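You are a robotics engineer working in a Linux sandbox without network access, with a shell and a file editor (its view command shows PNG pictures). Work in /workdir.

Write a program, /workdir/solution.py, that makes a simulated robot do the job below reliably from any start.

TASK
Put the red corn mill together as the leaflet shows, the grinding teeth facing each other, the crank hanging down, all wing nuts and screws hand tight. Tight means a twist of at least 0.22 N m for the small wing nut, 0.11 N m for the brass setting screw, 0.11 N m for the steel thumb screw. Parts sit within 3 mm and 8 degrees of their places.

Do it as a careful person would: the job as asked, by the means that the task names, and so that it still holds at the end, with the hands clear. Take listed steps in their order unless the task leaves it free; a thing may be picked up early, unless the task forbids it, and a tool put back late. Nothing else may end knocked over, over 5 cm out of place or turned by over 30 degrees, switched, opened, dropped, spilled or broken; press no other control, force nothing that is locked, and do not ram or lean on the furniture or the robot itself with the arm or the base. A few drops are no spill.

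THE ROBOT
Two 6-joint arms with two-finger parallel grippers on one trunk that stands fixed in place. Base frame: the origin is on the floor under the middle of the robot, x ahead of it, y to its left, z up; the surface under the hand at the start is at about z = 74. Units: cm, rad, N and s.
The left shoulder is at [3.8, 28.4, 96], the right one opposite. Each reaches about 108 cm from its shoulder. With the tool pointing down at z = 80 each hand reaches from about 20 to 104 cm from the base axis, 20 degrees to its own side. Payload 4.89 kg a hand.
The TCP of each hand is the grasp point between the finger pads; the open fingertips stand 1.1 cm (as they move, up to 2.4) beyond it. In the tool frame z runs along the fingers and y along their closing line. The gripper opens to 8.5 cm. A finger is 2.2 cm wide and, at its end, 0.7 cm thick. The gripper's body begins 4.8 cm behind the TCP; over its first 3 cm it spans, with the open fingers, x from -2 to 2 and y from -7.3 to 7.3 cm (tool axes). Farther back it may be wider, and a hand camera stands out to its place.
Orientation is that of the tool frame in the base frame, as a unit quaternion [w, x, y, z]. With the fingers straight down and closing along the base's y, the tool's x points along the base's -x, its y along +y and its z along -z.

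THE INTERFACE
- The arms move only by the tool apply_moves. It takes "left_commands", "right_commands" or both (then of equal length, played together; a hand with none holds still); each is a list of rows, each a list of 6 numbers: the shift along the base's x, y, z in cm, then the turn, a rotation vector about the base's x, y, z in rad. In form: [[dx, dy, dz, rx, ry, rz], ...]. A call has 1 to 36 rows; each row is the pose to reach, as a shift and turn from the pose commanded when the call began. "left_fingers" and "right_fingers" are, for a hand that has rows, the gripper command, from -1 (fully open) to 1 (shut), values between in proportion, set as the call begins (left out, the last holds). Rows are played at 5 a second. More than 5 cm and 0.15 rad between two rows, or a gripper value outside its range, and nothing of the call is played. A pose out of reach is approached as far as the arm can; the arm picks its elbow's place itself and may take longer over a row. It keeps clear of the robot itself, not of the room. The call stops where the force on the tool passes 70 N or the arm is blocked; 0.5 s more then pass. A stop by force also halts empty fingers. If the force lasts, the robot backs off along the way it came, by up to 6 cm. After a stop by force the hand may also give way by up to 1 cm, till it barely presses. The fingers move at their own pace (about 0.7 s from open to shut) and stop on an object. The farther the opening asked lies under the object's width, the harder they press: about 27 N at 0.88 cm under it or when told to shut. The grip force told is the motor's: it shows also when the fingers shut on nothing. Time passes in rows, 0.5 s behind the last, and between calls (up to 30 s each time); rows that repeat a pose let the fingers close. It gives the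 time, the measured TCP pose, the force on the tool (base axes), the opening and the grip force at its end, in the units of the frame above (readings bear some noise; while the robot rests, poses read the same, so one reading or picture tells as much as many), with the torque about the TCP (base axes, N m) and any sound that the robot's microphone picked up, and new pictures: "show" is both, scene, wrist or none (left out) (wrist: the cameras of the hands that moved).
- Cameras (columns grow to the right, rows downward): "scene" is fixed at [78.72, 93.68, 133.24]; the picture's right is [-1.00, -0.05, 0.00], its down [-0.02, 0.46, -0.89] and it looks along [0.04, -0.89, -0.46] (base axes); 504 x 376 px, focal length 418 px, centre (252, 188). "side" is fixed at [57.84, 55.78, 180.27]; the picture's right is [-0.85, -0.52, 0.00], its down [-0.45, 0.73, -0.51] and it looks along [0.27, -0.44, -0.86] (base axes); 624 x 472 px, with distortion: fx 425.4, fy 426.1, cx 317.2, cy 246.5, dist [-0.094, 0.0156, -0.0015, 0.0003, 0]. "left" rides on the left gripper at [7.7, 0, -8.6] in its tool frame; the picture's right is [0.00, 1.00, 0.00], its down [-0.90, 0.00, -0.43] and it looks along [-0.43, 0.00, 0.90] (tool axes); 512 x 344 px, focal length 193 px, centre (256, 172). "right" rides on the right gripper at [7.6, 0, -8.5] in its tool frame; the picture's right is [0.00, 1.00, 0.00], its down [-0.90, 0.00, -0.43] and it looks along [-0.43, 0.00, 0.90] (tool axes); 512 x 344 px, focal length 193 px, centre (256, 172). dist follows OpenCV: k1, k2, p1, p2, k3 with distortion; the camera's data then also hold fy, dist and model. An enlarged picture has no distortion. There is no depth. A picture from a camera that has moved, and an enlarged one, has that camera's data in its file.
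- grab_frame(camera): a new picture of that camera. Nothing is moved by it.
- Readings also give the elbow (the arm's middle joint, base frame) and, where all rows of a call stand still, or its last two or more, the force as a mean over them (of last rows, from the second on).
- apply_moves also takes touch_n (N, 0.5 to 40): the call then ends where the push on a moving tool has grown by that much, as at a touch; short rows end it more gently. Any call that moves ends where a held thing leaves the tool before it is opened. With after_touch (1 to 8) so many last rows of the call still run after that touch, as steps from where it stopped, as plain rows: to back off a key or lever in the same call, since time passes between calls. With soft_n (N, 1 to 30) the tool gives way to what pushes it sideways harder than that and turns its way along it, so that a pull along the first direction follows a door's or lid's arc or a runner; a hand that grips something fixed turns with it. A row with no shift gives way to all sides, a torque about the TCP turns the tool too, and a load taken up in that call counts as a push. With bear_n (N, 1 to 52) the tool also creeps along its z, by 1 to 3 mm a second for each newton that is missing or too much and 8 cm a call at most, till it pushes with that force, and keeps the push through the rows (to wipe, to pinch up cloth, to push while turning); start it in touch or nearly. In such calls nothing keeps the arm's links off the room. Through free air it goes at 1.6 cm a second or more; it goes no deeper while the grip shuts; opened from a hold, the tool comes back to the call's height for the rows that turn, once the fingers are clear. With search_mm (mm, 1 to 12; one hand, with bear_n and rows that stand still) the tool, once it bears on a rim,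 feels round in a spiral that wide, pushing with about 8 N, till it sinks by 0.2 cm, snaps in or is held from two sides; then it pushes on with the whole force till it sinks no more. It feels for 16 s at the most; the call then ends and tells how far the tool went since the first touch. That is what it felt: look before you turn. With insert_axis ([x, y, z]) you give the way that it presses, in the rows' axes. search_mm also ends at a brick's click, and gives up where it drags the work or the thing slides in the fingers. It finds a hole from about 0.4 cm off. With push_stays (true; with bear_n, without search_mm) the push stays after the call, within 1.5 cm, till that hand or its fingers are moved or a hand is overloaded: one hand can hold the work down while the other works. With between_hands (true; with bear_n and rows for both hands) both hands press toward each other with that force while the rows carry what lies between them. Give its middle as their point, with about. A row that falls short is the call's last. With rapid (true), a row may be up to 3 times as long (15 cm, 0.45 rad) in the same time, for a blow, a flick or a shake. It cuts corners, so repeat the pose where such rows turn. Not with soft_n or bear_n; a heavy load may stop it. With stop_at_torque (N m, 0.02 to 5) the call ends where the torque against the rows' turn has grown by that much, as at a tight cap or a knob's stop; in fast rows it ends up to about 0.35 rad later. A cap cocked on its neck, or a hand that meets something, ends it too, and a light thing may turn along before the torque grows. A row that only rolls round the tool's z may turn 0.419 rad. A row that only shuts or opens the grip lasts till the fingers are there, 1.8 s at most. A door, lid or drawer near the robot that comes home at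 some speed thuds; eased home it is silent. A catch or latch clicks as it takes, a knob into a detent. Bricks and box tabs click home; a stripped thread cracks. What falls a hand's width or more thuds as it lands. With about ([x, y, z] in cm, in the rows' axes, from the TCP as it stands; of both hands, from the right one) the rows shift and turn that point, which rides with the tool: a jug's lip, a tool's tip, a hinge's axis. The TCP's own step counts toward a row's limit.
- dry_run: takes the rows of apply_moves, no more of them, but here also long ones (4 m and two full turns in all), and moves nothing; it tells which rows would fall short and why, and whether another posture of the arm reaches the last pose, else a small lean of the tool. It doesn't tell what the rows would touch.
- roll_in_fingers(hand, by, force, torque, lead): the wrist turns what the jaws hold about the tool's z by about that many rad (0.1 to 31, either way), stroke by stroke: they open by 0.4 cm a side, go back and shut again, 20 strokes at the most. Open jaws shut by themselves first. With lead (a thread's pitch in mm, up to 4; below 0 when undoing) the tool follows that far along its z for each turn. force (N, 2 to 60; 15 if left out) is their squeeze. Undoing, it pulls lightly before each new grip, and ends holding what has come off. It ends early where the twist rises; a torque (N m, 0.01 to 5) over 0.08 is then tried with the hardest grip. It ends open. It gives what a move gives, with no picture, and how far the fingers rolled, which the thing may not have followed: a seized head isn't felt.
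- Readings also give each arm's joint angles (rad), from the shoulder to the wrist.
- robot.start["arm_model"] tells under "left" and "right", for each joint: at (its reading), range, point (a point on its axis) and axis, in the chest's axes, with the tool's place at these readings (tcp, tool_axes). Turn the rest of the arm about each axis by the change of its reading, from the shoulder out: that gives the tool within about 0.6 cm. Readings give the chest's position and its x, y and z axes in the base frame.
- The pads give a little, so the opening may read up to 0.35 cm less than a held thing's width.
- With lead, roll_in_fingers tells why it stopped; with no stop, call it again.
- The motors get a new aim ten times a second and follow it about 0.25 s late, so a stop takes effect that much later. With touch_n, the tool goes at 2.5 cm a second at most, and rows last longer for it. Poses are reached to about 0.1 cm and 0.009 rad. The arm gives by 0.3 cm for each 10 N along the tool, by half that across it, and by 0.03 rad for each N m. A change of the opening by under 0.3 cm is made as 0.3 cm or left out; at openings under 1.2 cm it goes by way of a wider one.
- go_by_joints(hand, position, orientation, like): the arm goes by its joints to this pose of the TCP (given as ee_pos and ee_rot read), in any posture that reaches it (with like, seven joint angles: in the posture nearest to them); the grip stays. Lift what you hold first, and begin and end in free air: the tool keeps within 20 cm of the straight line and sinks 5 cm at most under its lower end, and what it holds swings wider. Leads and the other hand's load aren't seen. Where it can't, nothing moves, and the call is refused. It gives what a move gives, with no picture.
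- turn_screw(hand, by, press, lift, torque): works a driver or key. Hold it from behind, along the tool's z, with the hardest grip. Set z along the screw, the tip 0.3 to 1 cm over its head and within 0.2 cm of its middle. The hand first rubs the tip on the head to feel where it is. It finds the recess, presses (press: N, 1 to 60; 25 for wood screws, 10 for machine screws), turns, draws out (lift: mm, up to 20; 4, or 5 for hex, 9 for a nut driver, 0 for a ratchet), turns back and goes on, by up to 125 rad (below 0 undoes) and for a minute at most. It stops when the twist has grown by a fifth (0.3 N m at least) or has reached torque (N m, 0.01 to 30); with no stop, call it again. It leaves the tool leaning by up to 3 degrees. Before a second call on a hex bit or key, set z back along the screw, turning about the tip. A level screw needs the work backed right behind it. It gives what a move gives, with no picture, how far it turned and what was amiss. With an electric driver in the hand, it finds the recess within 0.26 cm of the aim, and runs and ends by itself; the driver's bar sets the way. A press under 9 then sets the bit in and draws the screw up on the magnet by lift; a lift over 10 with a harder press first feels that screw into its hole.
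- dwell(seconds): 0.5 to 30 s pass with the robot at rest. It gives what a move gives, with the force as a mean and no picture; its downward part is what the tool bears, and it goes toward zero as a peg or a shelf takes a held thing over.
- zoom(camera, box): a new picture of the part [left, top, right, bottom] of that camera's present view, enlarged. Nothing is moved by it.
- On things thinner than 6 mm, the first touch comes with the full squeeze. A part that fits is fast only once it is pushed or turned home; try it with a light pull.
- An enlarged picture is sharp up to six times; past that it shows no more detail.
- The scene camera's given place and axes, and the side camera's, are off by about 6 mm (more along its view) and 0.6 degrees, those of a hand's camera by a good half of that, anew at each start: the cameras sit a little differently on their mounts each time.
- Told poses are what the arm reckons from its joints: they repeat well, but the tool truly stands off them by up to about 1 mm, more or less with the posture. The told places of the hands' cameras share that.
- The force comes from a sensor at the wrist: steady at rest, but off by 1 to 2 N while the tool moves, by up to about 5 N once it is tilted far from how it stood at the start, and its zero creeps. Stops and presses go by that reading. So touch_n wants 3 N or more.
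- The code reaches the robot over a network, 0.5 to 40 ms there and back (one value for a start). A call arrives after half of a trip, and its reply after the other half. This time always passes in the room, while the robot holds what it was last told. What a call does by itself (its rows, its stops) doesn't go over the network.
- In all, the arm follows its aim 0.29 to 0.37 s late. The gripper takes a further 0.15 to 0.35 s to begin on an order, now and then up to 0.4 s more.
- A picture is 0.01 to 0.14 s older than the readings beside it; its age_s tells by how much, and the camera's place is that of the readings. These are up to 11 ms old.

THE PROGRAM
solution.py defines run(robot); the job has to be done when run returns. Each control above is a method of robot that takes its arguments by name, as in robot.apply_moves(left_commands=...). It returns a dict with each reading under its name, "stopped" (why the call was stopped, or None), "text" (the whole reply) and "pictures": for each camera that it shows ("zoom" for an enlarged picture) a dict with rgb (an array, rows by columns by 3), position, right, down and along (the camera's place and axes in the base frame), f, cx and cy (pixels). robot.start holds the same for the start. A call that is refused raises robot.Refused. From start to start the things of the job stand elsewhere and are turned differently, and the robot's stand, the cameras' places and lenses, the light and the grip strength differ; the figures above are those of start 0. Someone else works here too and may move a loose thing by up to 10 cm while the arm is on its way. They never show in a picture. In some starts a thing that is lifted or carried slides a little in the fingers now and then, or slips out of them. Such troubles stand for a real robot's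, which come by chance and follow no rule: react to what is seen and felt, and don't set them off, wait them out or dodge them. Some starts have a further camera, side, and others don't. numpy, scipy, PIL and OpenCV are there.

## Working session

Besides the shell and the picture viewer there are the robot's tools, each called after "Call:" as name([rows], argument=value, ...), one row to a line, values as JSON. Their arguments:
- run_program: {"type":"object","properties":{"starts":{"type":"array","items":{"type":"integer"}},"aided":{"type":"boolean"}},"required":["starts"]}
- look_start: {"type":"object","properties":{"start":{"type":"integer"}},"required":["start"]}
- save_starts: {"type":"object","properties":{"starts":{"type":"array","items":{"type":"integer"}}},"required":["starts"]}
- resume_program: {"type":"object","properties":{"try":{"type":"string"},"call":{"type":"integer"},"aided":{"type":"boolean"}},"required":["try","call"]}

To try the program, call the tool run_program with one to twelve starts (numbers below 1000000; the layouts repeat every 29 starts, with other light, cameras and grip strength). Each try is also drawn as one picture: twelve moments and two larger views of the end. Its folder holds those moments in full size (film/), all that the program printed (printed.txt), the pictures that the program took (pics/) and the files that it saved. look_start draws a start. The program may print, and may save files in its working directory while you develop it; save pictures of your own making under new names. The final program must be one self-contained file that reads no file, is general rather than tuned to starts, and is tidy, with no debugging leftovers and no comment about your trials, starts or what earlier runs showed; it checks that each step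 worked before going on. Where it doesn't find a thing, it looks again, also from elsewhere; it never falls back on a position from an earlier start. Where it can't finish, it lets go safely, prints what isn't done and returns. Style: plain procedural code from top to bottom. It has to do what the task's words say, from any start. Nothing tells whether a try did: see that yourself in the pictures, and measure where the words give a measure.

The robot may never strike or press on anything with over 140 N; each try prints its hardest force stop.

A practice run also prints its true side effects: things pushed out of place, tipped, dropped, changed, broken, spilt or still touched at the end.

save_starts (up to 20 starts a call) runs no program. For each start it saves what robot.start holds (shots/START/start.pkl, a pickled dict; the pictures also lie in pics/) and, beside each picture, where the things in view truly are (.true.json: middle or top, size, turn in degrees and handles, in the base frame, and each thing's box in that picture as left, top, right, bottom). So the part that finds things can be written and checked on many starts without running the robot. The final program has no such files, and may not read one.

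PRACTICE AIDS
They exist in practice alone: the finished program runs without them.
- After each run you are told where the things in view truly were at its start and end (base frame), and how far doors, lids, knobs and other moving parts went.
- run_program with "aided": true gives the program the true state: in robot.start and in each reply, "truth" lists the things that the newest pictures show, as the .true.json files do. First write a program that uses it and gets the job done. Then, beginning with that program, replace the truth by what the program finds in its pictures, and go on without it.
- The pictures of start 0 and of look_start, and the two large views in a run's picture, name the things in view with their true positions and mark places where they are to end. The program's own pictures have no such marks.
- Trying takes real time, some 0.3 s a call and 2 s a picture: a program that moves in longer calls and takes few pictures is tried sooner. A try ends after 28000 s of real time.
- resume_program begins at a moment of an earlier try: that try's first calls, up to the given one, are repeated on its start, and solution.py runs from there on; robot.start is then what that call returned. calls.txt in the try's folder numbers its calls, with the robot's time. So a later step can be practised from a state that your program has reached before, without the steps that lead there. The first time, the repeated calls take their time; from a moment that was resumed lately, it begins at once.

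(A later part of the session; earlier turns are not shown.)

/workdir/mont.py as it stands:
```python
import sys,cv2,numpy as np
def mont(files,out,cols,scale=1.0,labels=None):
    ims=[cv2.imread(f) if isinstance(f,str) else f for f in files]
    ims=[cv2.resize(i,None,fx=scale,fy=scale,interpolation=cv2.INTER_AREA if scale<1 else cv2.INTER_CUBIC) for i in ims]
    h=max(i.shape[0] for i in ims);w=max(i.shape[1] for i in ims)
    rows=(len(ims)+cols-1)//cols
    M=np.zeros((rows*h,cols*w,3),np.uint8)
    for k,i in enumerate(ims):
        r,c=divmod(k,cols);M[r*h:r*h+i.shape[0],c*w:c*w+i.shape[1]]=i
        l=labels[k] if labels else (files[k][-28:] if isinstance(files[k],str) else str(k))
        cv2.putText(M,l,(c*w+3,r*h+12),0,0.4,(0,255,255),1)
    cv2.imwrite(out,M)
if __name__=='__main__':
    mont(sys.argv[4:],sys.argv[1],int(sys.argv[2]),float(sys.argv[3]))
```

```bash
cd /workdir; ls; wc -l src/*; cat mk.sh; cat ed.py; cat ol.py
```

```text
__pycache__
b_old.py
body.pkl
body2.pkl
e1.py
ed.py
f1.py
f2.py
f3.py
f4.py
f5.py
f6.py
f7.py
f8.py
f9.py
good_v2.py
kin.py
lib0.py
mk.sh
mont.py
off.py
ol.py
p.sh
pics
runs
shapefit.py
shots
solution.py
src
src_v1
src_v2
start0
t1.py
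t2.py
t3.py
t4.py
t5.py
t6.py
t7.py
t8.py
v
x0.py
x1.py
x2.py
x3.py
xd.py
xz.py
   95 src/a_math.py
  133 src/b_solid.py
  169 src/c_things.py
  112 src/c_w_parts.py
  275 src/d_arm.py
  204 src/e_see.py
  299 src/f_find.py
  301 src/g_handle.py
  136 src/h_fit.py
   88 src/i_screw.py
   91 src/x_run.py
  156 src/y_dev.py
 2059 total
#!/bin/bash
# mk.sh extras... : dev build;  mk.sh : final build
cd /workdir
if [ $# -gt 0 ]; then cat src/[a-x]_*.py src/y_dev.py "$@" > solution.py; else cat src/[a-x]_*.py > solution.py; fi
python3 -m py_compile solution.py
def sub(path, old, new):
    path='/workdir/src/'+path+'.py'
    s=open(path).read()
    assert s.count(old)==1,(path,old[:60],s.count(old))
    open(path,'w').write(s.replace(old,new))
def span(path, a, b, new):
    path='/workdir/src/'+path+'.py'
    s=open(path).read()
    i=s.index(a); j=s.index(b,i) if b else len(s)
    open(path,'w').write(s[:i]+new+s[j:])
# offline helpers on the current sources
import glob,json,sys,types,subprocess,os
for f in sorted(glob.glob('/workdir/src/[a-y]_*.py')):
    if 'b_old' not in f: exec(open(f).read())
from mont import mont
def rundir(r): return glob.glob(f'/workdir/runs/{r:03d}_*')[0] if isinstance(r,int) else f'/workdir/runs/{r[0]:03d}_start{r[1]}'
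def ostate(r,tag):
    st=pickle.load(open(f'{rundir(r)}/state_{tag}.pkl','rb')); where.clear(); where.update(st['where']); hands.update(st['hands']); link.update(st['link'])
    link['robot']=types.SimpleNamespace(start=st['start']); readings.update(st['start']); readings.update(st.get('readings',{})); return st
def opic(r,n,hand,w=8.5):
    f=glob.glob(f'{rundir(r)}/pics/{n:03d}_*.png')[0]
    raw=json.load(open(f[:-4]+'.json')); raw['rgb']=cv2.imread(f)[:,:,::-1].copy()
    boxes = gripper_boxes(w + 0.1)[:7]
    fingers = shape(*[solid for box in boxes for solid in mirrored(block(*box), 1)])
    return {**prepared(raw), "hand": hand, "told": told_pose(raw),"grippers": [(fingers, inv(hands[hand]["mount"] @ hands[hand]["lens"]))],'age':raw.get('age_s')}
os.makedirs('/workdir/v/o',exist_ok=True); os.chdir('/workdir/v/o')
def opanos(r):
    st=ostate(r,'cal'); pics=[]
    for p in link['pics']:
        pics.append({**p, **prepared({'rgb':p['rgb'],'f':p['f'],'cx':p['centre'][0]+.5,'cy':p['centre'][1]+.5})})
    return pics

import re
def zooms(d):
    calls=[int(l.split()[0]) for l in open(d+'/calls.txt') if l.split()[-1] in('zoom',)]
    files=sorted(glob.glob(d+'/pics/*_zoom.png'))
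    return dict(zip(calls[-len(files):],files))
def pic_of(f,hand,w=8.5):
    raw=json.load(open(f[:-4]+'.json')); raw['rgb']=cv2.imread(f)[:,:,::-1].copy()
    return {**prepared(raw),"hand":hand,"told":told_pose(raw),"grippers":[(gripper_shape(round(w+.1,1),7), inv(hands[hand]["mount"] @ hands[hand]["lens"]))]}
def nums(s): return vec(*map(float,s.split()))
def panos(d):
    """groups of zoom pictures taken from one camera pose: list of (last call, hand, files)"""
    out=[]
    for n,f in sorted((int(os.path.basename(f).split('_')[0]),f) for f in glob.glob(d+'/pics/*_zoom.png')):
        j=json.load(open(f[:-4]+'.json')); key=(tuple(np.round(j['position'],1)),round(j['f']))
        if out and out[-1][3]==key and n==out[-1][0]+1: out[-1][0]=n; out[-1][2].append((f,j))
        else: out.append([n,'left' if j['position'][1]>0 else 'right',[(f,j)],key])
    return [o for o in out if abs(o[2][0][1]['f']-772)<40 and o[2][0][1]['position'][2]>105]
def pano_pic(o,w=8.5):
    tiles=o[2]; cxs=sorted({round(j['cx']) for f,j in tiles},reverse=True); nc=len(cxs)
    ims=[cv2.imread(f)[:,:,::-1] for f,j in tiles]
    raw={**tiles[0][1],'rgb':np.vstack([np.hstack(ims[k:k+nc]) for k in range(0,len(ims),nc)])}; hand=o[1]
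    return {**prepared(raw),"hand":hand,"told":told_pose(raw),"grippers":[(gripper_shape(round(w+.1,1),7), inv(hands[hand]["mount"] @ hands[hand]["lens"]))]}
```

```bash
cd /workdir; cat src/a_math.py src/b_solid.py src/c_things.py
```

```text
from functools import cache
from itertools import chain, product

import cv2
import numpy as np
from scipy.ndimage import minimum_filter1d
from scipy.optimize import least_squares
from scipy.sparse.csgraph import dijkstra
from scipy.spatial import ConvexHull, cKDTree
from scipy.spatial.transform import Rotation

X, Y, Z = np.eye(3)


# ---------------------------------------------------------------- poses (4 x 4 matrices, cm)

def vec(*values):
    return np.array(values, float)


def unit(v):
    v = np.asarray(v, float)
    return v / np.maximum(np.linalg.norm(v, axis=-1, keepdims=True), 1e-12)


def grid(low, high, step):
    lines = [np.arange(a, b + 1e-6, step) for a, b in zip(low, high)]
    return np.stack(np.meshgrid(*lines), -1).reshape(-1, len(low))


def pose(place=(0, 0, 0), turn=(0, 0, 0)):
    T = np.eye(4)
    T[:3, :3] = cv2.Rodrigues(vec(*turn))[0]
    T[:3, 3] = place
    return T


def shift(x=0.0, y=0.0, z=0.0):
    return pose((x, y, z))


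def spin(axis, angle):
    return pose(turn=np.asarray(axis, float) * angle)


def turns(axis, count):
    return [spin(axis, 2 * np.pi * k / count) for k in range(count)]


def aim(place, z, x):
    """The pose at a place with its z along one direction and its x toward another."""
    z = unit(z)
    x = unit(x - z * np.dot(x, z))
    T = np.eye(4)
    T[:3] = np.c_[x, np.cross(z, x), z, place]
    return T


def inv(T):
    return np.linalg.inv(T)


def apply(T, points):
    return np.asarray(points, float) @ T[:3, :3].T + T[:3, 3]


def turn_of(T):
    return Rotation.from_matrix(T[:3, :3]).as_rotvec()


def moved(T, offset):
    """T shifted by an offset given in the outer frame."""
    return pose(offset) @ T


def back(T, way):
    """T drawn back along its own z."""
    return T @ shift(z=-way)


def distance(a, b):
    return float(np.linalg.norm(a[:3, 3] - b[:3, 3]))


def angle(a, b):
    return float(np.linalg.norm(turn_of(inv(a) @ b)))


def between(a, b, share):
    """The pose that share of the way from a to b."""
    T = a @ pose(turn=turn_of(inv(a) @ b) * share)
    T[:3, 3] = a[:3, 3] + (b - a)[:3, 3] * share
    return T



# ---------------------------------------------------------------- solids and their outlines

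def loft(outlines, heights, axis):
    """A solid through flat outlines that are stacked along axis 0, 1 or 2."""
    rings = np.array([np.c_[o, np.full(len(o), h)] for o, h in zip(outlines, heights)])
    return rings[..., [[2, 0, 1], [0, 2, 1], [0, 1, 2]][axis]]


def lathe(axis, *profile, sides=32):
    """A turned solid from (radius, height) pairs; a negative radius is half the side of a square."""
    a = np.arange(sides) * 2 * np.pi / sides
    circle = np.c_[np.cos(a), np.sin(a)]
    square = circle / np.abs(circle).max(1, keepdims=True)
    return loft([circle * r if r >= 0 else square * -r for r, _ in profile], [h for _, h in profile], axis)


def rod(axis, radius, low, high, sides=32):
    return lathe(axis, (0, low), (radius, low), (radius, high), (0, high), sides=sides)


def prism(axis, outline, low, high):
    outline = np.asarray(outline, float)
    middle = np.broadcast_to(outline.mean(0), outline.shape)
    return loft([middle, outline, outline, middle], [low, low, high, high], axis)


def block(x, y, z):
    return prism(2, [(x[0], y[0]), (x[1], y[0]), (x[1], y[1]), (x[0], y[1])], *z)


def mirrored(solid, axis=0):
    return [solid, solid * np.where(np.arange(3) == axis, -1, 1)]


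def shape(*solids):
    """Triangles, edges with the normals of the two faces that meet there, and points all over the surface."""
    triangles, edges = [], []
    for s in solids:
        n = np.roll(s, -1, 1)
        triangles += [np.stack([s[:-1], n[:-1], n[1:]], 2), np.stack([s[:-1], n[1:], s[1:]], 2)]
        normal = unit(np.cross(n[1:] - s[:-1], s[1:] - n[:-1]))
        padded = np.concatenate([normal[-1:], normal, normal[:1]])
        first = 0 if np.allclose(s[0], s[-1]) else 1
        edges += [np.stack([s, n, padded[:-1], padded[1:]], 2)[first:-1],
                  np.stack([s[:-1], s[1:], np.roll(normal, 1, 1), normal], 2)]
    triangles = np.concatenate([t.reshape(-1, 3, 3) for t in triangles])
    edges = np.concatenate([e.reshape(-1, 4, 3) for e in edges])
    area = np.linalg.norm(np.cross(triangles[:, 1] - triangles[:, 0], triangles[:, 2] - triangles[:, 0]), axis=1)
    chance = np.random.default_rng(0)
    picked = triangles[chance.choice(len(area), int(area.sum() * 6), p=area / area.sum())]
    points = np.r_[triangles.reshape(-1, 3), (picked * chance.dirichlet([0.5] * 3, len(picked))[..., None]).sum(1)]
    points = points[np.unique(np.round(points / 0.45), axis=0, return_index=True)[1]]
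    return {"triangles": triangles[area > 1e-6], "edges": edges, "points": points}


def pixels(picture, points):
    """Pixel places of points given in the camera's frame."""
    return points[..., :2] / np.maximum(points[..., 2:], 0.5) * picture["f"] + picture["centre"]


def hidden(points, triangles, slack=0.06):
    """Which points (camera frame) lie behind one of the triangles."""
    a, b, c = triangles[triangles[:, :, 2].max(1) > 0].transpose(1, 0, 2)
    planes = np.stack([np.cross(b, c), np.cross(c, a), np.cross(a, b)])
    volume = (a * planes[0]).sum(1)
    planes = (planes / np.where(np.abs(volume) < 1e-9, 1e-9, volume)[:, None]).astype(np.float32)
    rays = points.astype(np.float32)
    u, v, w = rays @ planes[0].T, rays @ planes[1].T, rays @ planes[2].T
    behind = u + v + w > 1 + slack / np.linalg.norm(points, axis=1)[:, None]
    return ((u > 0) & (v > 0) & (w > 0) & behind).any(1)


def outline(picture, form, seen, blockers=(), gap=4.0, margin=3):
    """Points on the edges of a shape that show in a picture, and the edges' directions (shape's frame).

    seen is the shape's pose in the camera's frame; blockers are (shape, seen) pairs that may hide it."""
    a, b, n1, n2 = form["edges"].transpose(1, 0, 2)
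    sight = unit((a + b) / 2 - inv(seen)[:3, 3])
    rim = (n1 * sight).sum(1) * (n2 * sight).sum(1) < 0
    sharp = np.abs((n1 * n2).sum(1)) < 0.8
    span = np.linalg.norm(pixels(picture, apply(seen, b)) - pixels(picture, apply(seen, a)), axis=1)
    ends = np.cumsum(np.minimum(span, 600) * (rim | sharp))
    marks = np.arange(gap / 2, ends[-1], gap)
    k = np.searchsorted(ends, marks)
    share = (ends[k] - marks) / np.minimum(span[k], 600)
    points = a[k] + share[:, None] * (b - a)[k]
    q = apply(seen, points)
    at = pixels(picture, q)
    keep = (q[:, 2] > 1) & (at > margin).all(1) & (at < picture["size"] - 1 - margin).all(1)
    normal = unit(np.cross(sight[k], (b - a)[k])) @ seen[:3, :3].T * 0.004
    if keep.any():
        solid = np.concatenate([apply(T, f["triangles"]) for f, T in [(form, seen), *blockers]])
        corners = pixels(picture, solid)
        solid = solid[(corners.max(1) > at[keep].min(0)).all(1) & (corners.min(1) < at[keep].max(0)).all(1)
                      & (solid[..., 2].min(1) < q[:, 2].max())]
        keep[keep] = ~(hidden((q + normal)[keep], solid) & hidden((q - normal)[keep], solid))
    return points[keep], unit(b - a)[k][keep]


def edge_frames(picture, seen, points, directions):
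    """Pixel places of outline points and the unit normals of the outline there."""
    at = pixels(picture, apply(seen, points))
    along = unit(pixels(picture, apply(seen, points + 0.01 * directions)) - at)
    return at, along[:, ::-1] * (1, -1)


def edge_offsets(picture, at, normal, reach):
    """How far along each normal the likeliest colour edge lies (pixels), and how strong it is."""
    n = int(np.ceil(reach)) + 2
    steps = np.arange(-n, n + 1.0)
    grid = (at[:, None, None] + steps[:, None, None] * normal[:, None, None]
            + np.arange(-2.0, 3)[:, None] * (normal[:, ::-1] * (1, -1))[:, None, None])
    grid = grid.reshape(len(at), -1, 2).astype(np.float32)
    colour = cv2.remap(picture["image"], grid, None, cv2.INTER_LINEAR, borderMode=cv2.BORDER_REPLICATE)
    colour = colour.reshape(len(at), len(steps), 5, 3).mean(2)
    g = np.linalg.norm(colour[:, 2:] - colour[:, :-2], axis=2)
    left, mid, right = g[:, :-2], g[:, 1:-1], g[:, 2:]
    merit = (mid >= left) * (mid > right) * mid / (mid + 8) * np.exp(-(steps[2:-2] / reach) ** 2)
    rows, best = np.arange(len(at)), merit.argmax(1)
    left, mid, right = left[rows, best], mid[rows, best], right[rows, best]
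    fine = np.clip(0.5 * (right - left) / np.maximum(2 * mid - left - right, 1e-6), -0.5, 0.5)
    return steps[2:-2][best] + fine, mid * (merit.max(1) > 0)


def prepared(raw):
    """A picture in Lab colours, with its lens data."""
    lab = cv2.cvtColor(np.asarray(raw["rgb"], np.float32) / 255, cv2.COLOR_RGB2Lab)
    image = cv2.GaussianBlur(lab * np.float32([1, 1.2, 1.2]), (0, 0), 0.9)
    return {"image": image, "size": vec(*image.shape[1::-1]), "f": float(raw["f"]),
            "centre": vec(raw["cx"], raw["cy"]) - 0.5, "maps": {}}


# ---------------------------------------------------------------- the mill's parts, each in its own frame

def body_solids():
    """The origin is on the mill's axis in the spigot's face; y points out of the front and z up."""
    return [lathe(1, (0, -9), (2.04, -9), (2.04, -0.16), (2.2, 0), (2.3, 0), (2.4, -0.1), (2.4, -0.8), (3.09, -0.8),
                  (3.09, -1.41), (2.69, -1.41), (2.69, -10.8), (1.5, -12), (1.29, -13.6), (0.87, -13.6),
                  (0.87, -11.6), (0, -11.6)),
            lathe(2, (2.7, 0), (2.7, 5.19), (2.27, 5.19), (2.27, 1.8), (0, 1.8)) + (0, -6.3, 0),
            *mirrored(block((2.6, 6.35), (-1.94, -1.02), (-0.856, 0.856))),
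            *mirrored(lathe(1, (0, -1.02), (0.743, -1.02), (0.743, 4), (0.3, 4), (0.3, 5.57), (0.22, 5.65), (0, 5.65),
                            sides=24) + (5.6, 0, 0)),
            prism(2, [(-0.35, -0.8), (0.35, -0.8), (0.35, -0.16), (0.2, 0), (-0.2, 0), (-0.35, -0.16)], 2.3, 2.71),
            lathe(2, (-0.59, 2.5), (-0.59, 4), (-0.41, 4), (-0.41, 5.45), (-0.28, 5.8), (0, 5.8), sides=8)
            + (0, -2.31, 0),
            rod(2, 1.5, -10, -2.3) + (0, -6.3, 0),
            block((-4.75, 4.75), (-11.21, -1.39), (-15.5, -14.63))]


def ring_solids():
    a = np.linspace(0.193, 2 * np.pi - 0.193, 34)
    circle = np.c_[np.sin(a), np.cos(a)]
    bore, mouth = (np.r_[[(0.47, 2.81)], circle * r, [(-0.47, 2.81)]] for r in (2.45, 2.55))
    rim = np.r_[[(0.05, 1)], circle, [(-0.05, 1)]] * 4.09
    return [loft([mouth, rim, rim, bore, bore, mouth], [0, 0, 0.69, 0.69, 0.1, 0], 1)]


def auger_solids():
    turns = np.linspace(0, 4.25, 103)[:, None]
    radius, side = vec(1.11, 1.99, 1.99, 1.11), vec(-0.31, -0.2, 0.2, 0.31)
    flights = np.stack([radius * np.sin(2 * np.pi * turns), -9.7 + 2.15 * turns + side,
                        radius * np.cos(2 * np.pi * turns)], -1)
    return [flights, lathe(1, (0, -17.35), (-0.32, -17.35), (-0.563, -16.75), (-0.563, -14.55), (0.8, -14.55),
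                           (0.8, -11.32), (1.11, -11.32), (1.99, -10.43), (1.99, -10.13), (1.21, -10.13),
                           (1.21, -0.34), (1.99, -0.34), (1.99, 0), (-0.804, 0), (-0.804, 1.56), (-0.52, 2.12),
                           (0.5, 2.12), (0.5, 3.34), (0.4, 3.44), (0, 3.44))]


def guard_solids():
    a = np.linspace(-1.048, 1.048, 9)[:, None]
    radius, side = vec(4.49, 4.8, 4.8, 4.49), vec(1.19, 1.19, 3.8, 3.8)
    arch = np.stack([radius * np.sin(a), side + 0 * a, radius * np.cos(a) - 4], -1)
    first, last = (np.broadcast_to(end.mean(0), (1, 4, 3)) for end in arch[[0, -1]])
    return [np.concatenate([first, arch, last]),
            lathe(2, (-0.418, 0), (-0.754, 0), (-0.754, 1.6), (-0.418, 1.6), (-0.418, 0), sides=8),
            block((-0.59, 0.59), (0.754, 1.21), (0.62, 1.15)), block((-0.49, 0.49), (1.21, 3.58), (0.78, 2.96))]


def screw_solids(half_head, shank, boss):
    head = half_head + [(-x, z) for x, z in half_head[::-1]]
    return [lathe(2, (0, 0.08), (shank - 0.09, 0.08), (shank, 0.3), (shank, 1.65), (boss, 1.65), (boss - 0.04, 1.93),
                  (boss - 0.2, 2.22), (0, 2.22), sides=24),
            prism(1, head, -0.28, 0.28)]


NUT = shape(lathe(2, (0.32, 0), (0.84, 0), (0.7, 1), (0.32, 1), (0.32, 0), sides=24),
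            *mirrored(prism(1, [(0.5, 0.05), (1.7, 0.8), (1.7, 1.7), (1.19, 1.9), (0.5, 0.98)], -0.227, 0.227)))
SOCKET = shape(rod(2, 1.1, -0.2, 1.8))
SHAPES = {
    "mill": shape(*body_solids()),
    "ring": shape(*ring_solids()),
    "auger": shape(*auger_solids()),
    "disc": shape(lathe(1, (-0.83, 0), (4.09, 0), (4.09, 0.69), (1.59, 0.69), (1.59, 2.02), (-0.83, 2.02), (-0.83, 0))),
    "thimble": shape(lathe(2, (0, 1.32), (0.53, 1.32), (0.53, 0.1), (0.64, 0), (1, 0), (1, 1.5), (0.78, 1.62),
                           (0, 1.62))),
    "yoke": shape(lathe(1, (0.4, -0.51), (1.08, -0.51), (1.08, 0.9), (0.4, 0.9), (0.4, -0.51)),
                  *mirrored(lathe(1, (0.49, -0.5), (1.09, -0.5), (1.09, 0.5), (0.49, 0.5), (0.49, -0.5)) + (5.6, 0, 0)),
                  *mirrored(block((0.8, 4.8), (-0.454, 0.454), (-0.7, 0.7)))),
    "first wing nut": NUT,
    "second wing nut": NUT,
    "setting screw": shape(*screw_solids([(0.69, 2.13), (2, 2.65), (2, 3.62), (1.5, 4)], 0.38, 0.75)),
    "collar": shape(lathe(2, (0.827, 0), (1.39, 0), (1.39, 0.9), (0.9, 0.9), (0.827, 0.82), (0.827, 0))),
    "crank": shape(lathe(1, (-0.585, -1.1), (1.4, -1.1), (1.4, 1.1), (-0.585, 1.1), (-0.585, -1.1)),
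                   lathe(2, (0.785, 1), (0.785, 2.19), (0.3, 2.19), (0.3, 1), sides=24),
                   prism(1, [(-0.89, -1), (0.89, -1), (0.62, -12.7), (-0.62, -12.7)], -0.4, 0.4),
                   lathe(1, (0, -0.4), (1.1, -0.4), (1.41, -0.9), (1.41, -7.5), (0.9, -7.92), (0, -7.92), sides=24)
                   + (0, 0, -12)),
    "thumb screw": shape(*screw_solids([(0.58, 2.07), (1.4, 2.62), (1.4, 3.62), (0.9, 4)], 0.3, 0.69)),
    "guard": shape(*guard_solids()),
    "hopper": shape(lathe(2, (1.77, 0), (2.16, 0), (2.16, 1.75), (2.69, 1.75), (6.25, 9.3), (6.14, 10.76),
                          (5.83, 10.76), (5.83, 9.3), (2.33, 1.95), (1.77, 1.95), (1.77, 0))),
    "cover": shape(lathe(2, (0, 0), (5.45, 0), (5.45, 0.76), (6.5, 0.76), (6.5, 1.5), (1.25, 1.7), (1.25, 3.8),
                         (0.96, 4.1), (0, 4.1))),
    "board": shape(block((-19.85, 5.95), (-17.65, 8.1), (-16.5, -15.5)),
                   lathe(2, (4.2, -14.63), (2.2, -13), (1.5, -10)) + (0, -6.3, 0)),
    "backdrop": shape(prism(1, [(10, -16.5), (10.2, -16.5), (25.2, 11), (25, 11)], -3, 55)),
    "ring holder": shape(block((-3.05, 3.05), (-0.7, -0.05), (-4.1, -2.3)),
                         block((-3.05, 3.05), (0.85, 1.45), (-4.1, -2.3))),
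    "disc holder": shape(block((-3.05, 3.05), (-0.7, -0.1), (-4.1, -2.35)),
                         block((-3.05, 3.05), (0.8, 1.45), (-4.1, -2.35)),
                         block((-14.4, 14), (-11.95, 11.3), (-5.1, -4.1)),
                         *[block((x, x + 2), (y, y + 0.7), (-4.1, -3.1)) for x in (-0.25, 5.3) for y in (-8.7, -6.8)],
                         *[rod(2, 0.25, -4.1, -3.5, sides=8) + (11, y, 0) for y in (2.6, 8.45)]),
    "auger holder": shape(*[s for y in ((-9.85, -8.7), (-1.95, -0.65))
                            for s in mirrored(block((1.7, 2.8), y, (-2.8, -1.1)))]),
    "guard holder": shape(block((-0.6, 0.6), (-0.6, 0.6), (-2.05, 0)), rod(2, 0.35, 0, 1.7, sides=8)),
    "setting screw holder": SOCKET,
    "thumb screw holder": SOCKET,
}

FORWARD, BACKWARD = spin(X, -np.pi / 2), spin(X, np.pi / 2)
SEATS = {  # in the mill's frame and in the leaflet's order
    "ring": shift(y=-0.8),
    "auger": shift(y=-0.03),
    "disc": shift(y=0.12),
    "thimble": shift(y=2.15) @ FORWARD,
    "yoke": shift(y=4.46),
    "first wing nut": shift(-5.6, 4.95) @ FORWARD,
    "second wing nut": shift(5.6, 4.95) @ FORWARD,
    "setting screw": shift(y=3.77) @ FORWARD,
    "collar": shift(y=-13.6) @ BACKWARD,
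    "crank": shift(y=-15.65),
    "thumb screw": shift(0, -15.65, 0.56),
    "guard": shift(0, -2.31, 4),
    "hopper": shift(0, -6.3, 3.44),
    "cover": shift(0, -6.3, 13.44),
}

LAID_OUT = {  # how the parts stand on a flat top or in their holders, the most distinct ones first
    "hopper": shift(),
    "cover": shift(),
    "crank": shift(z=1.4) @ spin(Y, np.pi / 2),
    "auger": shift(z=2.8),
    "ring": shift(z=4.05),
    "disc": shift(z=4.1),
    "guard": shift(z=2.05),
    "yoke": shift(z=1.1),
    "collar": shift(),
    "thimble": shift(),
    "thumb screw": shift(z=0.2),
    "setting screw": shift(z=0.2),
    "first wing nut": shift(),
    "second wing nut": shift(),
}
CARRIERS = {"setting screw": "yoke", "thumb screw": "crank", "cover": "hopper"}

link = {}       # the robot and the table's height
readings = {}   # its latest readings
where = {}      # the poses of the things that have been found, in the base frame
hands = {}      # for each hand: the pose commanded, where its camera sits, and what it holds in which way


class Setback(Exception):
    """A step did not go as it should."""


class NoWay(Setback):
    """A hand cannot get to where it should."""


def points_of(name):
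    return apply(where[name], SHAPES[name]["points"])


def middle_of(name, T):
    return apply(T, SHAPES[name]["points"].mean(0))


@cache
def radius_of(name):
    points = SHAPES[name]["points"]
    return np.linalg.norm(points - points.mean(0), axis=1).max()


def seat_of(name):
    """Where a part belongs, going by the part that carries it."""
    carrier = CARRIERS.get(name)
    return (where[carrier] @ inv(SEATS[carrier]) if carrier else where["mill"]) @ SEATS[name]
```

```bash
cd /workdir; cat src/c_w_parts.py src/d_arm.py
```

```text
# ---------------------------------------------------------------- how each part is held and put on

def fingertip(opening):
    """How far the fingertips stand beyond the TCP."""
    return np.sqrt(5.75 ** 2 - (opening / 2 - 0.55) ** 2) - 3.3


def pinch(point, depth, toward, side, thickness):
    """A grip: the tool's pose with the fingertips at a depth beyond a point, and the thickness that they hold.

    side is where the camera goes."""
    return aim(vec(*point) + unit(toward) * (depth - fingertip(thickness)), toward, side), thickness


def leaning(point, depth, axis, degrees, sides, thickness):
    """Grips from above that lean about an axis."""
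    return [pinch(point, depth, apply(spin(axis, np.radians(d)), -Z), side, thickness)
            for d in degrees for side in sides]


def upright(low, degrees, thickness):
    """Grips on a standing round part that lean either way, with the fingers' lower corners beside it at a height."""
    grips = []
    for a in np.radians(degrees):
        beside = min(1.1 * np.cos(a), 0.2 / max(np.tan(a), 0.01))
        grip = pinch((1.1 * np.cos(a) - beside, 0, low + 1.1 * np.sin(a)), 0, apply(spin(Y, -a), -Z), X, thickness)
        grips += [grip, (spin(Z, np.pi) @ grip[0] @ spin(Z, np.pi), thickness)]
    return grips


def part(hand, axis, ways, standoff, grips, pinches, depth=-0.3, slack=1.3):
    """A part goes on against an axis of its own, from a standoff on, and fits in so many ways round that axis.

    Its hand takes it in one of the grips down to a depth before the seat, and opens by the slack.
    The pinches (a point, the closing line, the thickness) are where it can be held for other purposes."""
    return {"hand": hand, "axis": axis, "turns": turns(axis, ways), "standoff": standoff, "grips": grips,
            "pinches": pinches, "depth": depth, "slack": slack}


def wing_nut():
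    return part("left", Z, 2, 1.1, [pinch((0, 0, 1.15), 0, -Z, X, 0.45)],
                [((0, 0, 1.25), X, 3.4), ((0, 0, 0.35), Y, 1.6), ((0, 0, 1.5), Y, 0.45), ((1.2, 0, 1.3), Y, 0.45)])


def screw(hand, shank, head):
    return part(hand, Z, 2, 2.1, [pinch((0, 0, 2.6), 0, -Z, X, 0.56)],
                [((0, 0, 0.7), X, shank), ((0, 0, 0.7), Y, shank), ((0, 0, 3.1), X, head), ((0, 0, 3.2), Y, 0.56)])


PARTS = {
    "ring": part("left", Y, 1, 1.3, leaning((0, 0.39, 0), -3.3, Y, (-38, -45, -32), (-X, X), 0.8),
                 [(apply(T, (0, 0.39, 3.3)), Y, 0.8) for T in turns(Y, 12)]
                 + [(apply(T, (0, 0.38, 3.14)), T[:3, 2], 1.9) for T in turns(Y, 12)], depth=-0.2, slack=0.8),
    "auger": part("left", Y, 4, 18.3, leaning((0, -4.86, 0), 1.2, X, (-15, -22), (Y,), 3.98),
                  [((0, y, 0), T[:3, 0], 3.98) for y in (-7.7, -2) for T in turns(Y, 16)[:4]], depth=6.6),
    "disc": part("left", Y, 4, 3.8, leaning((0, 2.05, 0), 0.9, X, (-35, -42), (Y,), 3.18)
                 + leaning((0, 1.15, 0), 0, X, (-90, -75), (Z, -Z), 3.18),
                 [(apply(T, (0, 0.3, 3.2)), Y, 0.8) for T in turns(Y, 12)[:3]]
                 + [(point, T[:3, 0], thickness) for point, thickness in (((0, 1.5, 0), 3.18), ((0, 0.35, 0), 8.18))
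                    for T in turns(Y, 12)[:3]], depth=-0.5),
    "thimble": part("left", Z, 12, 1.7, upright(0.2, (15, 25, 35, 45, 60), 2) + upright(0.85, (0,), 2)[:1],
                    [((0, 0, z), X, 2) for z in (0.35, 0.8, 1.2)]),
    "yoke": part("left", Y, 2, 2.1, leaning((0, 0.195, 0), -0.2, Y, (-20, -28), (-X, X), 1.41),
                 [((3, 0, 0), Z, 1.4), ((3, 0, 0), Y, 0.91), ((0, 0.2, 0), Z, 2.16)], depth=0.85, slack=0.45),
    "first wing nut": wing_nut(),
    "second wing nut": wing_nut(),
    "setting screw": screw("left", 0.8, 4),
    "collar": part("right", Z, 12, 4.2, upright(0.08, (8, 18, 30, 42), 2.78), [((0, 0, 0.45), X, 2.78)]),
    "crank": part("right", -Y, 1, 3.3, leaning((0, 0, -5), 0.7, Y, (-60, -66), (-Z,), 0.8),
                  [((0, 0, z), *way) for z in (-3, -5, -8.7) for way in ((Y, 0.8), (X, 1.83 + 0.046 * z))]),
    "thumb screw": screw("right", 0.6, 2.8),
    "guard": part("left", Z, 1, 2.3, leaning((0, 2.4, 1.4), 0, X, (-20, -28), (Y,), 1.05),
                  [((0, 2.4, 2), X, 1.05), ((0, 0, 0.8), X, 1.51)]
                  + [((x, 2.5, -0.3), Y, 2.61) for x in (-2.8, 2.8)]
                  + [(apply(spin(Y, a), (0, 2.5, 4.65)) - 4 * Z, apply(spin(Y, a), Z), 0.45) for a in (-0.7, 0.7)]),
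    "hopper": part("right", Z, 12, 2.3, leaning((0, 6, 10), 0.7, Y, (0, 25, -25), (X, -X), 0.35),
                   [((0, 6, 10), Y, 0.35), ((0, 0, 0.8), X, 4.32)]),
    "cover": part("right", Z, 12, 1.5, leaning((0, 0, 2.5), 0, Y, (35, -35, 42, -42), (X,), 2.5),
                  [((0, 0, 3), X, 2.5), ((0, 4.6, 0.8), Z, 1.58)]),
}
THREADS = {  # the pitch, the twist that counts as tight, and an opening in which the wings can turn
    "first wing nut": (0.1, 0.22, 4.2), "second wing nut": (0.1, 0.22, 4.2),
    "setting screw": (0.125, 0.11, 4.8), "thumb screw": (0.1, 0.11, 3.8)}
ROUND = ("thimble", "collar", "hopper", "cover")
NEARLY_ROUND = (*ROUND, "ring", "disc", "auger")


def way_out(name):
    return seat_of(name)[:3, :3] @ PARTS[name]["axis"]


def nearest_seat(name):
    """The seated pose that is turned most like the part as it is now."""
    all_round = name in ROUND or name in THREADS
    seats = [seat_of(name) @ turn for turn in (turns(Z, 180) if all_round else PARTS[name]["turns"])]
    return min(seats, key=lambda seat: angle(seat, where[name]))


def off_seat(name):
    """How far a part stands before its seat, how far beside the way there, and how much askew."""
    seat, out = nearest_seat(name), way_out(name)
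    offset = (where[name] - seat)[:3, 3]
    return offset @ out, np.linalg.norm(np.cross(offset, out)), angle(seat, where[name])


def near_its_seat(name):
    if CARRIERS.get(name, "mill") not in where:
        return False
    before, beside, _ = off_seat(name)
    return -2 < before < PARTS[name]["standoff"] + 4 and beside < 4 and where[name][2, 3] > link["table"] + 12


# ---------------------------------------------------------------- the arms' geometry and the room around them

SHOULDER = vec(6, 42, 0)
UPPER_ARM, FOREARM, WRIST = 42.5, 39.2, (13.4, 10, 24.2)
JOINT_RANGE = np.array([(-2.9, 2.9), (-1.6, 1.9), (0.15, 2.8), (-1.1, 4.7), (0, 2.9), (-2.93, 2.93)])
SWEEP = vec(80, 70, 45, 25, 25, 10)  # about how far each joint moves the hand per radian
SIDE = {"left": 1, "right": -1}
MIRROR = {"left": np.eye(4), "right": np.diag(vec(1, -1, 1, 1))}


def call(control, **arguments):
    try:
        reply = getattr(link["robot"], control)(**arguments)
    except link["robot"].Refused as refusal:
        raise Setback(f"{control} was refused: {refusal}") from refusal
    readings.update(reply)
    return reply


def tool(hand):
    w, x, y, z = readings[hand + "_ee_rot"]
    return pose(readings[hand + "_ee_pos"], Rotation.from_quat([x, y, z, w]).as_rotvec())


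def joints(hand):
    return np.delete(vec(*readings[hand + "_joint angles"]), 2)


def width(hand):
    return readings[hand + "_gripper_width"]


def shoulder(hand):
    return pose(link["robot"].start["chest position"]) @ MIRROR[hand] @ pose(SHOULDER)


def posture(hand, q):
    """The tool's pose for six joint angles, and the places of the joints from the elbow on."""
    elbow = shoulder(hand) @ spin(Z, -q[0]) @ spin(Y, q[1]) @ shift(z=UPPER_ARM)
    first = elbow @ spin(Y, q[2]) @ shift(z=FOREARM) @ spin(Y, -q[3])
    second = first @ shift(y=-WRIST[0])
    third = second @ shift(x=WRIST[1]) @ spin(X, q[4] - np.pi / 2) @ spin(Y, np.pi) @ spin(Z, -q[5])
    return third @ shift(z=WRIST[2]) @ MIRROR[hand], np.array([T[:3, 3] for T in (elbow, first, second, third)])


def reach(hand, target):
    """The joint angles that take the tool to a pose with the elbow up, or None."""
    T = inv(shoulder(hand)) @ target @ MIRROR[hand] @ shift(z=-WRIST[2])
    swing = np.arctan2(T[1, 3], T[0, 3]) + np.arcsin(min(1, WRIST[0] / np.hypot(T[0, 3], T[1, 3])))
    T = spin(Z, -swing) @ T
    pitch = np.arctan2(-T[0, 2], -T[2, 2])
    x, z = T[0, 3] - WRIST[1] * np.cos(pitch), T[2, 3] + WRIST[1] * np.sin(pitch)
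    bend = np.arccos(np.clip((x * x + z * z - UPPER_ARM ** 2 - FOREARM ** 2) / (2 * UPPER_ARM * FOREARM), -1, 1))
    lift = np.arctan2(x, z) - np.arctan2(FOREARM * np.sin(bend), UPPER_ARM + FOREARM * np.cos(bend))
    q = vec(-swing, lift, bend, lift + bend - pitch, np.arccos(np.clip(-T[1, 2], -1, 1)), np.arctan2(-T[1, 0], T[1, 1]))
    return q if ((q >= JOINT_RANGE[:, 0]) & (q <= JOINT_RANGE[:, 1])).all() else None


def gripper_boxes(opening):
    """Boxes round one finger, the gripper's body and its camera, as x, y and z ranges in the tool's frame."""
    y, tip = opening / 2, fingertip(opening)
    return np.array([((-1.1, 1.1), (y, y + 0.7), (tip - 0.8, tip)),
                     ((-1.1, 1.1), (y, y + 1.35), (tip - 3.7, tip - 0.8)),
                     ((-1.95, 1.95), (y, y + 1.5), (-8, tip - 3.7)),
                     ((-1.35, 1.35), (y, y + 3.2), (-8, tip - 3.9)),
                     ((-1.35, 1.35), (0, y / 2 + 4.8), (-8, -4.3)),
                     ((-1.35, 1.35), (0, 6.8), (-10.3, -6)),
                     ((-1.95, 1.95), (0, 3.7), (-8, -4.8)),
                     ((-3.3, 3.3), (0, 3.75), (-12, -7.9)),
                     ((-5.4, 0), (0, 2), (-12, -8.2)),
                     ((0, 9.6), (0, 1.5), (-11.5, -8.2))])


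def arm_balls(T, places):
    """Centres and radii of balls that fill an arm from the elbow to the gripper's base."""
    ends = np.r_[places, [apply(T, (0, 0, -15))]]
    centres = np.concatenate([np.linspace(a, b, n) for a, b, n in zip(ends, ends[1:], (10, 4, 4, 4))])
    return np.r_[centres, [apply(T, (0, 0, -12))]], np.r_[np.full(19, 5.6), 4.8, 4.2, 4.0, 3.9]


def other(hand):
    return "right" if hand == "left" else "left"


def parking(hand):
    return aim((52, 30 * SIDE[hand], link["table"] + 38), -Z, -X)


def surroundings(hand, without=(), later=(), alone=False):
    """What a hand has to keep clear of: points on all things, and balls that fill the other arm.

    later lists tool poses that the other hand is about to take; alone counts on that hand being parked."""
    points = [points_of(name) for name in where if name not in (hands[hand]["load"], *without)]
    centres, radii = [], []
    now = reach(other(hand), parking(other(hand))) if alone else joints(other(hand))
    for q in [now] + [reach(other(hand), T) for T in later]:
        if q is not None:
            T, places = posture(other(hand), q)
            balls = arm_balls(T, places)
            centres += [*balls[0], *apply(T, [(0, 0, -1), (0, 3, -6), (0, -3, -6), (7.5, 0, -10)])]
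            radii += [*balls[1], 6, 5, 5, 3.5]
    return cKDTree(np.concatenate(points or [np.zeros((1, 3))])), np.array(centres), np.array(radii)


def gripper_gaps(T, opening, points):
    """How far each of some points lies outside a gripper."""
    boxes, near = gripper_boxes(opening), apply(inv(T), points)
    near[:, 1] = np.abs(near[:, 1])
    outside = np.maximum(boxes[..., 0] - near[:, None], near[:, None] - boxes[..., 1])
    return (np.linalg.norm(np.maximum(outside, 0), axis=2) + np.minimum(outside.max(2), 0)).min(1)


def clearance(hand, q, opening, around, load=None):
    """The least gap between an arm, with the points of its load (tool frame), and its surroundings.

    The room that parts not yet found could take up over the table counts as taken."""
    tree, others, other_radii = around
    T, places = posture(hand, q)
    centres, radii = arm_balls(T, places)
    boxes = gripper_boxes(opening)
    gaps = gripper_gaps(T, opening, np.r_[tree.data[tree.query_ball_point(apply(T, (1, 0, -5)), 14)], others])
    gaps[-len(others):] -= other_radii + 2
    up = T[2, :3]
    lowest = T[2, 3] + min((boxes * (up * (1, side, 1))[:, None]).min(2).sum(1).min() for side in (1, -1))
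    floor = link["table"] + max([min(2 * radius_of(name), 12) for name in SEATS if name not in where], default=0)
    gap = min(gaps.min(), lowest - floor, (tree.query(centres)[0] - radii).min() - 0.5,
              (centres[:, 2] - radii).min() - floor - 0.5,
              (np.linalg.norm(centres[:, None] - others, axis=2) - radii[:, None] - other_radii).min() - 2)
    if load is not None:
        points = apply(T, load)
        gap = min(gap, tree.query(points, distance_upper_bound=5)[0].min() - 0.2, points[:, 2].min() - link["table"])
    return min(gap, 4)


def comfort(hand, target, opening, around):
    """How well a tool pose suits: room round the hand, an elbow that is not stretched, a wrist that is not straight."""
    q = reach(hand, target)
    if q is None:
        return -np.inf
    gap = clearance(hand, q, opening, around)
    return min(gap, 0.2) * 10 + min(gap, 1) + min(q[2], 0.8) + 2 * min(q[4], 0.2) - max(abs(q[5]) - 2.5, 0)


def load_points(hand):
    name = hands[hand]["load"]
    return apply(hands[hand]["grip"], SHAPES[name]["points"][::2]) if name else None


# ---------------------------------------------------------------- moving

def play(hand, poses, **options):
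    """Plays tool poses as the rows of one call, and keeps track of the pose that is commanded."""
    start = hands[hand]["goal"]
    rows = [np.r_[(T - start)[:3, 3], turn_of(T @ inv(start))].tolist() for T in poses]
    reply = call("apply_moves", **{hand + "_commands": rows}, **options)
    goal = tool(hand) if reply["stopped"] else poses[-1]
    if "row's line" in (reply["stopped"] or ""):
        line = [between(a, b, share) for a, b in zip([start, *poses], poses) for share in np.linspace(0, 1, 12)]
        goal = min(line, key=lambda T: distance(T, tool(hand)) + 10 * angle(T, tool(hand)))
    hands[hand]["goal"] = goal
    if hands[hand]["load"]:
        where[hands[hand]["load"]] = tool(hand) @ hands[hand]["grip"]
        if "left the tool" in (reply["stopped"] or ""):
            raise Setback(f"the {hands[hand]['load']} has slipped out of the fingers")
    return reply["stopped"]


def glide(hand, path, speed=3.0, pace=1.0, **options):
    """Moves through tool poses with a gentle start and end, and tells what stopped it.

    speed is in cm a row; pace slows the stretch that leads to each pose."""
    path = [hands[hand]["goal"], *path]
    costs = vec(*[max(distance(a, b) / speed, angle(a, b) / 0.12, 1e-6) for a, b in zip(path, path[1:])]) / pace
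    marks = np.r_[0, np.cumsum(costs)]
    pieces = int(np.ceil(marks[-1] / 24))
    count = np.arange(int(np.ceil(marks[-1] / pieces)) + 2)
    steps = np.cumsum(np.minimum(1, np.minimum(count + 1, len(count) - count) / 3))
    for piece in range(pieces):
        at = np.interp((piece + steps / steps[-1]) * marks[-1] / pieces, marks, np.arange(len(path)))
        index = np.minimum(at.astype(int), len(path) - 2)
        stopped = play(hand, [between(path[k], path[k + 1], a - k) for k, a in zip(index, at)], **options)
        if stopped:
            return stopped
    return None


def go(hand, *path, pace=1.0, **options):
    """A move that is not meant to touch anything."""
    stopped = glide(hand, path, pace=pace, **options)
    if not stopped and (distance(tool(hand), path[-1]) > 0.4 or angle(tool(hand), path[-1]) > 0.04):
        call("dwell", seconds=0.5)
        hands[hand]["goal"] = tool(hand)
        stopped = glide(hand, path[-1:], **options)
    if stopped or distance(tool(hand), path[-1]) > 1:
        hands[hand]["goal"] = tool(hand)
        raise Setback(f"the {hand} hand did not get there ({stopped or 'it fell short'})")


def joint_path(a, b):
    return np.linspace(a, b, int(np.abs((b - a) * SWEEP).max() / 1.5) + 2)[1:]


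def shortest_route(nodes, free):
    """The postures on the shortest route from the first node to the second on which all are free, or None."""
    costs = np.linalg.norm((nodes[:, None] - nodes) * SWEEP, axis=2) + 4
    checked = set()
    for _ in range(600):
        lengths, onward = dijkstra(costs, indices=1, return_predecessors=True)
        if np.isinf(lengths[0]):
            break
        legs = [(0, onward[0])]
        while legs[-1][1] != 1:
            legs.append((legs[-1][1], onward[legs[-1][1]]))
        for a, b in sorted(set(legs) - checked, key=lambda leg: costs[leg]):
            path = joint_path(nodes[a], nodes[b])
            if not all(free(q) for offset in (3, 0, 5, 1, 4, 2) for q in path[offset::6]):
                costs[a, b] = costs[b, a] = np.inf
                break
            checked.add((a, b))
        else:
            return np.concatenate([joint_path(nodes[a], nodes[b]) for a, b in legs])
    return None


def free_way(hand, target):
    """A short way to a tool pose that keeps clear of everything: its poses and the gaps there. None if there is none."""
    ends = [joints(hand), reach(hand, target)]
    if ends[1] is None:
        return None
    around, load = surroundings(hand), load_points(hand)

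    def gap(q):
        return clearance(hand, q, width(hand), around, load)

    def free(q):
        return gap(q) > min(margin, *(end_gaps + 0.1 * np.abs((q - ends) * SWEEP).max(1))) - 0.3

    end_gaps = vec(*map(gap, ends))
    offsets = [*unit(grid((-1, -1, 0.25), (1, 1, 1.25), 1)) * 5, *grid((-6, -6, 11), (6, 6, 11), 6), (0, 0, 18),
               (-8, 0, 16), (-20, 0, 24)]
    detours = [reach(hand, moved(T, offset)) for T in (tool(hand), target)
               for offset in (*offsets, -6 * T[:3, 2], 4 * Z - 12 * T[:3, 2])]
    for margin in (2, 0.8) if end_gaps[1] > -0.25 else ():
        route = shortest_route(np.array(ends + [q for q in detours if q is not None and free(q)]), free)
        if route is not None:
            return [posture(hand, q)[0] for q in route], [gap(q) for q in route]
    return None


def follow(hand, way):
    poses, gaps = way
    pace = np.clip(0.2 + minimum_filter1d(gaps, 5) / 4, 0.25, 1)
    go(hand, *poses, speed=3.0 if hands[hand]["load"] else 4.5, pace=pace)


def travel(hand, target, insist=True):
    """Goes to a tool pose through free air; if need be, the other hand makes room."""
    way = free_way(hand, target)
    if not way and insist and not hands[other(hand)]["load"]:
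        travel(other(hand), parking(other(hand)), insist=False)
        way = free_way(hand, target)
    if not way:
        raise Setback(f"there is no free way for the {hand} hand")
    follow(hand, way)


def park(hand):
    if distance(tool(hand), parking(hand)) > 1:
        travel(hand, parking(hand))


def set_fingers(hand, opening):
    play(hand, [hands[hand]["goal"]], **{hand + "_fingers": float(np.clip(1 - opening / 4.25, -1, 1))})
```

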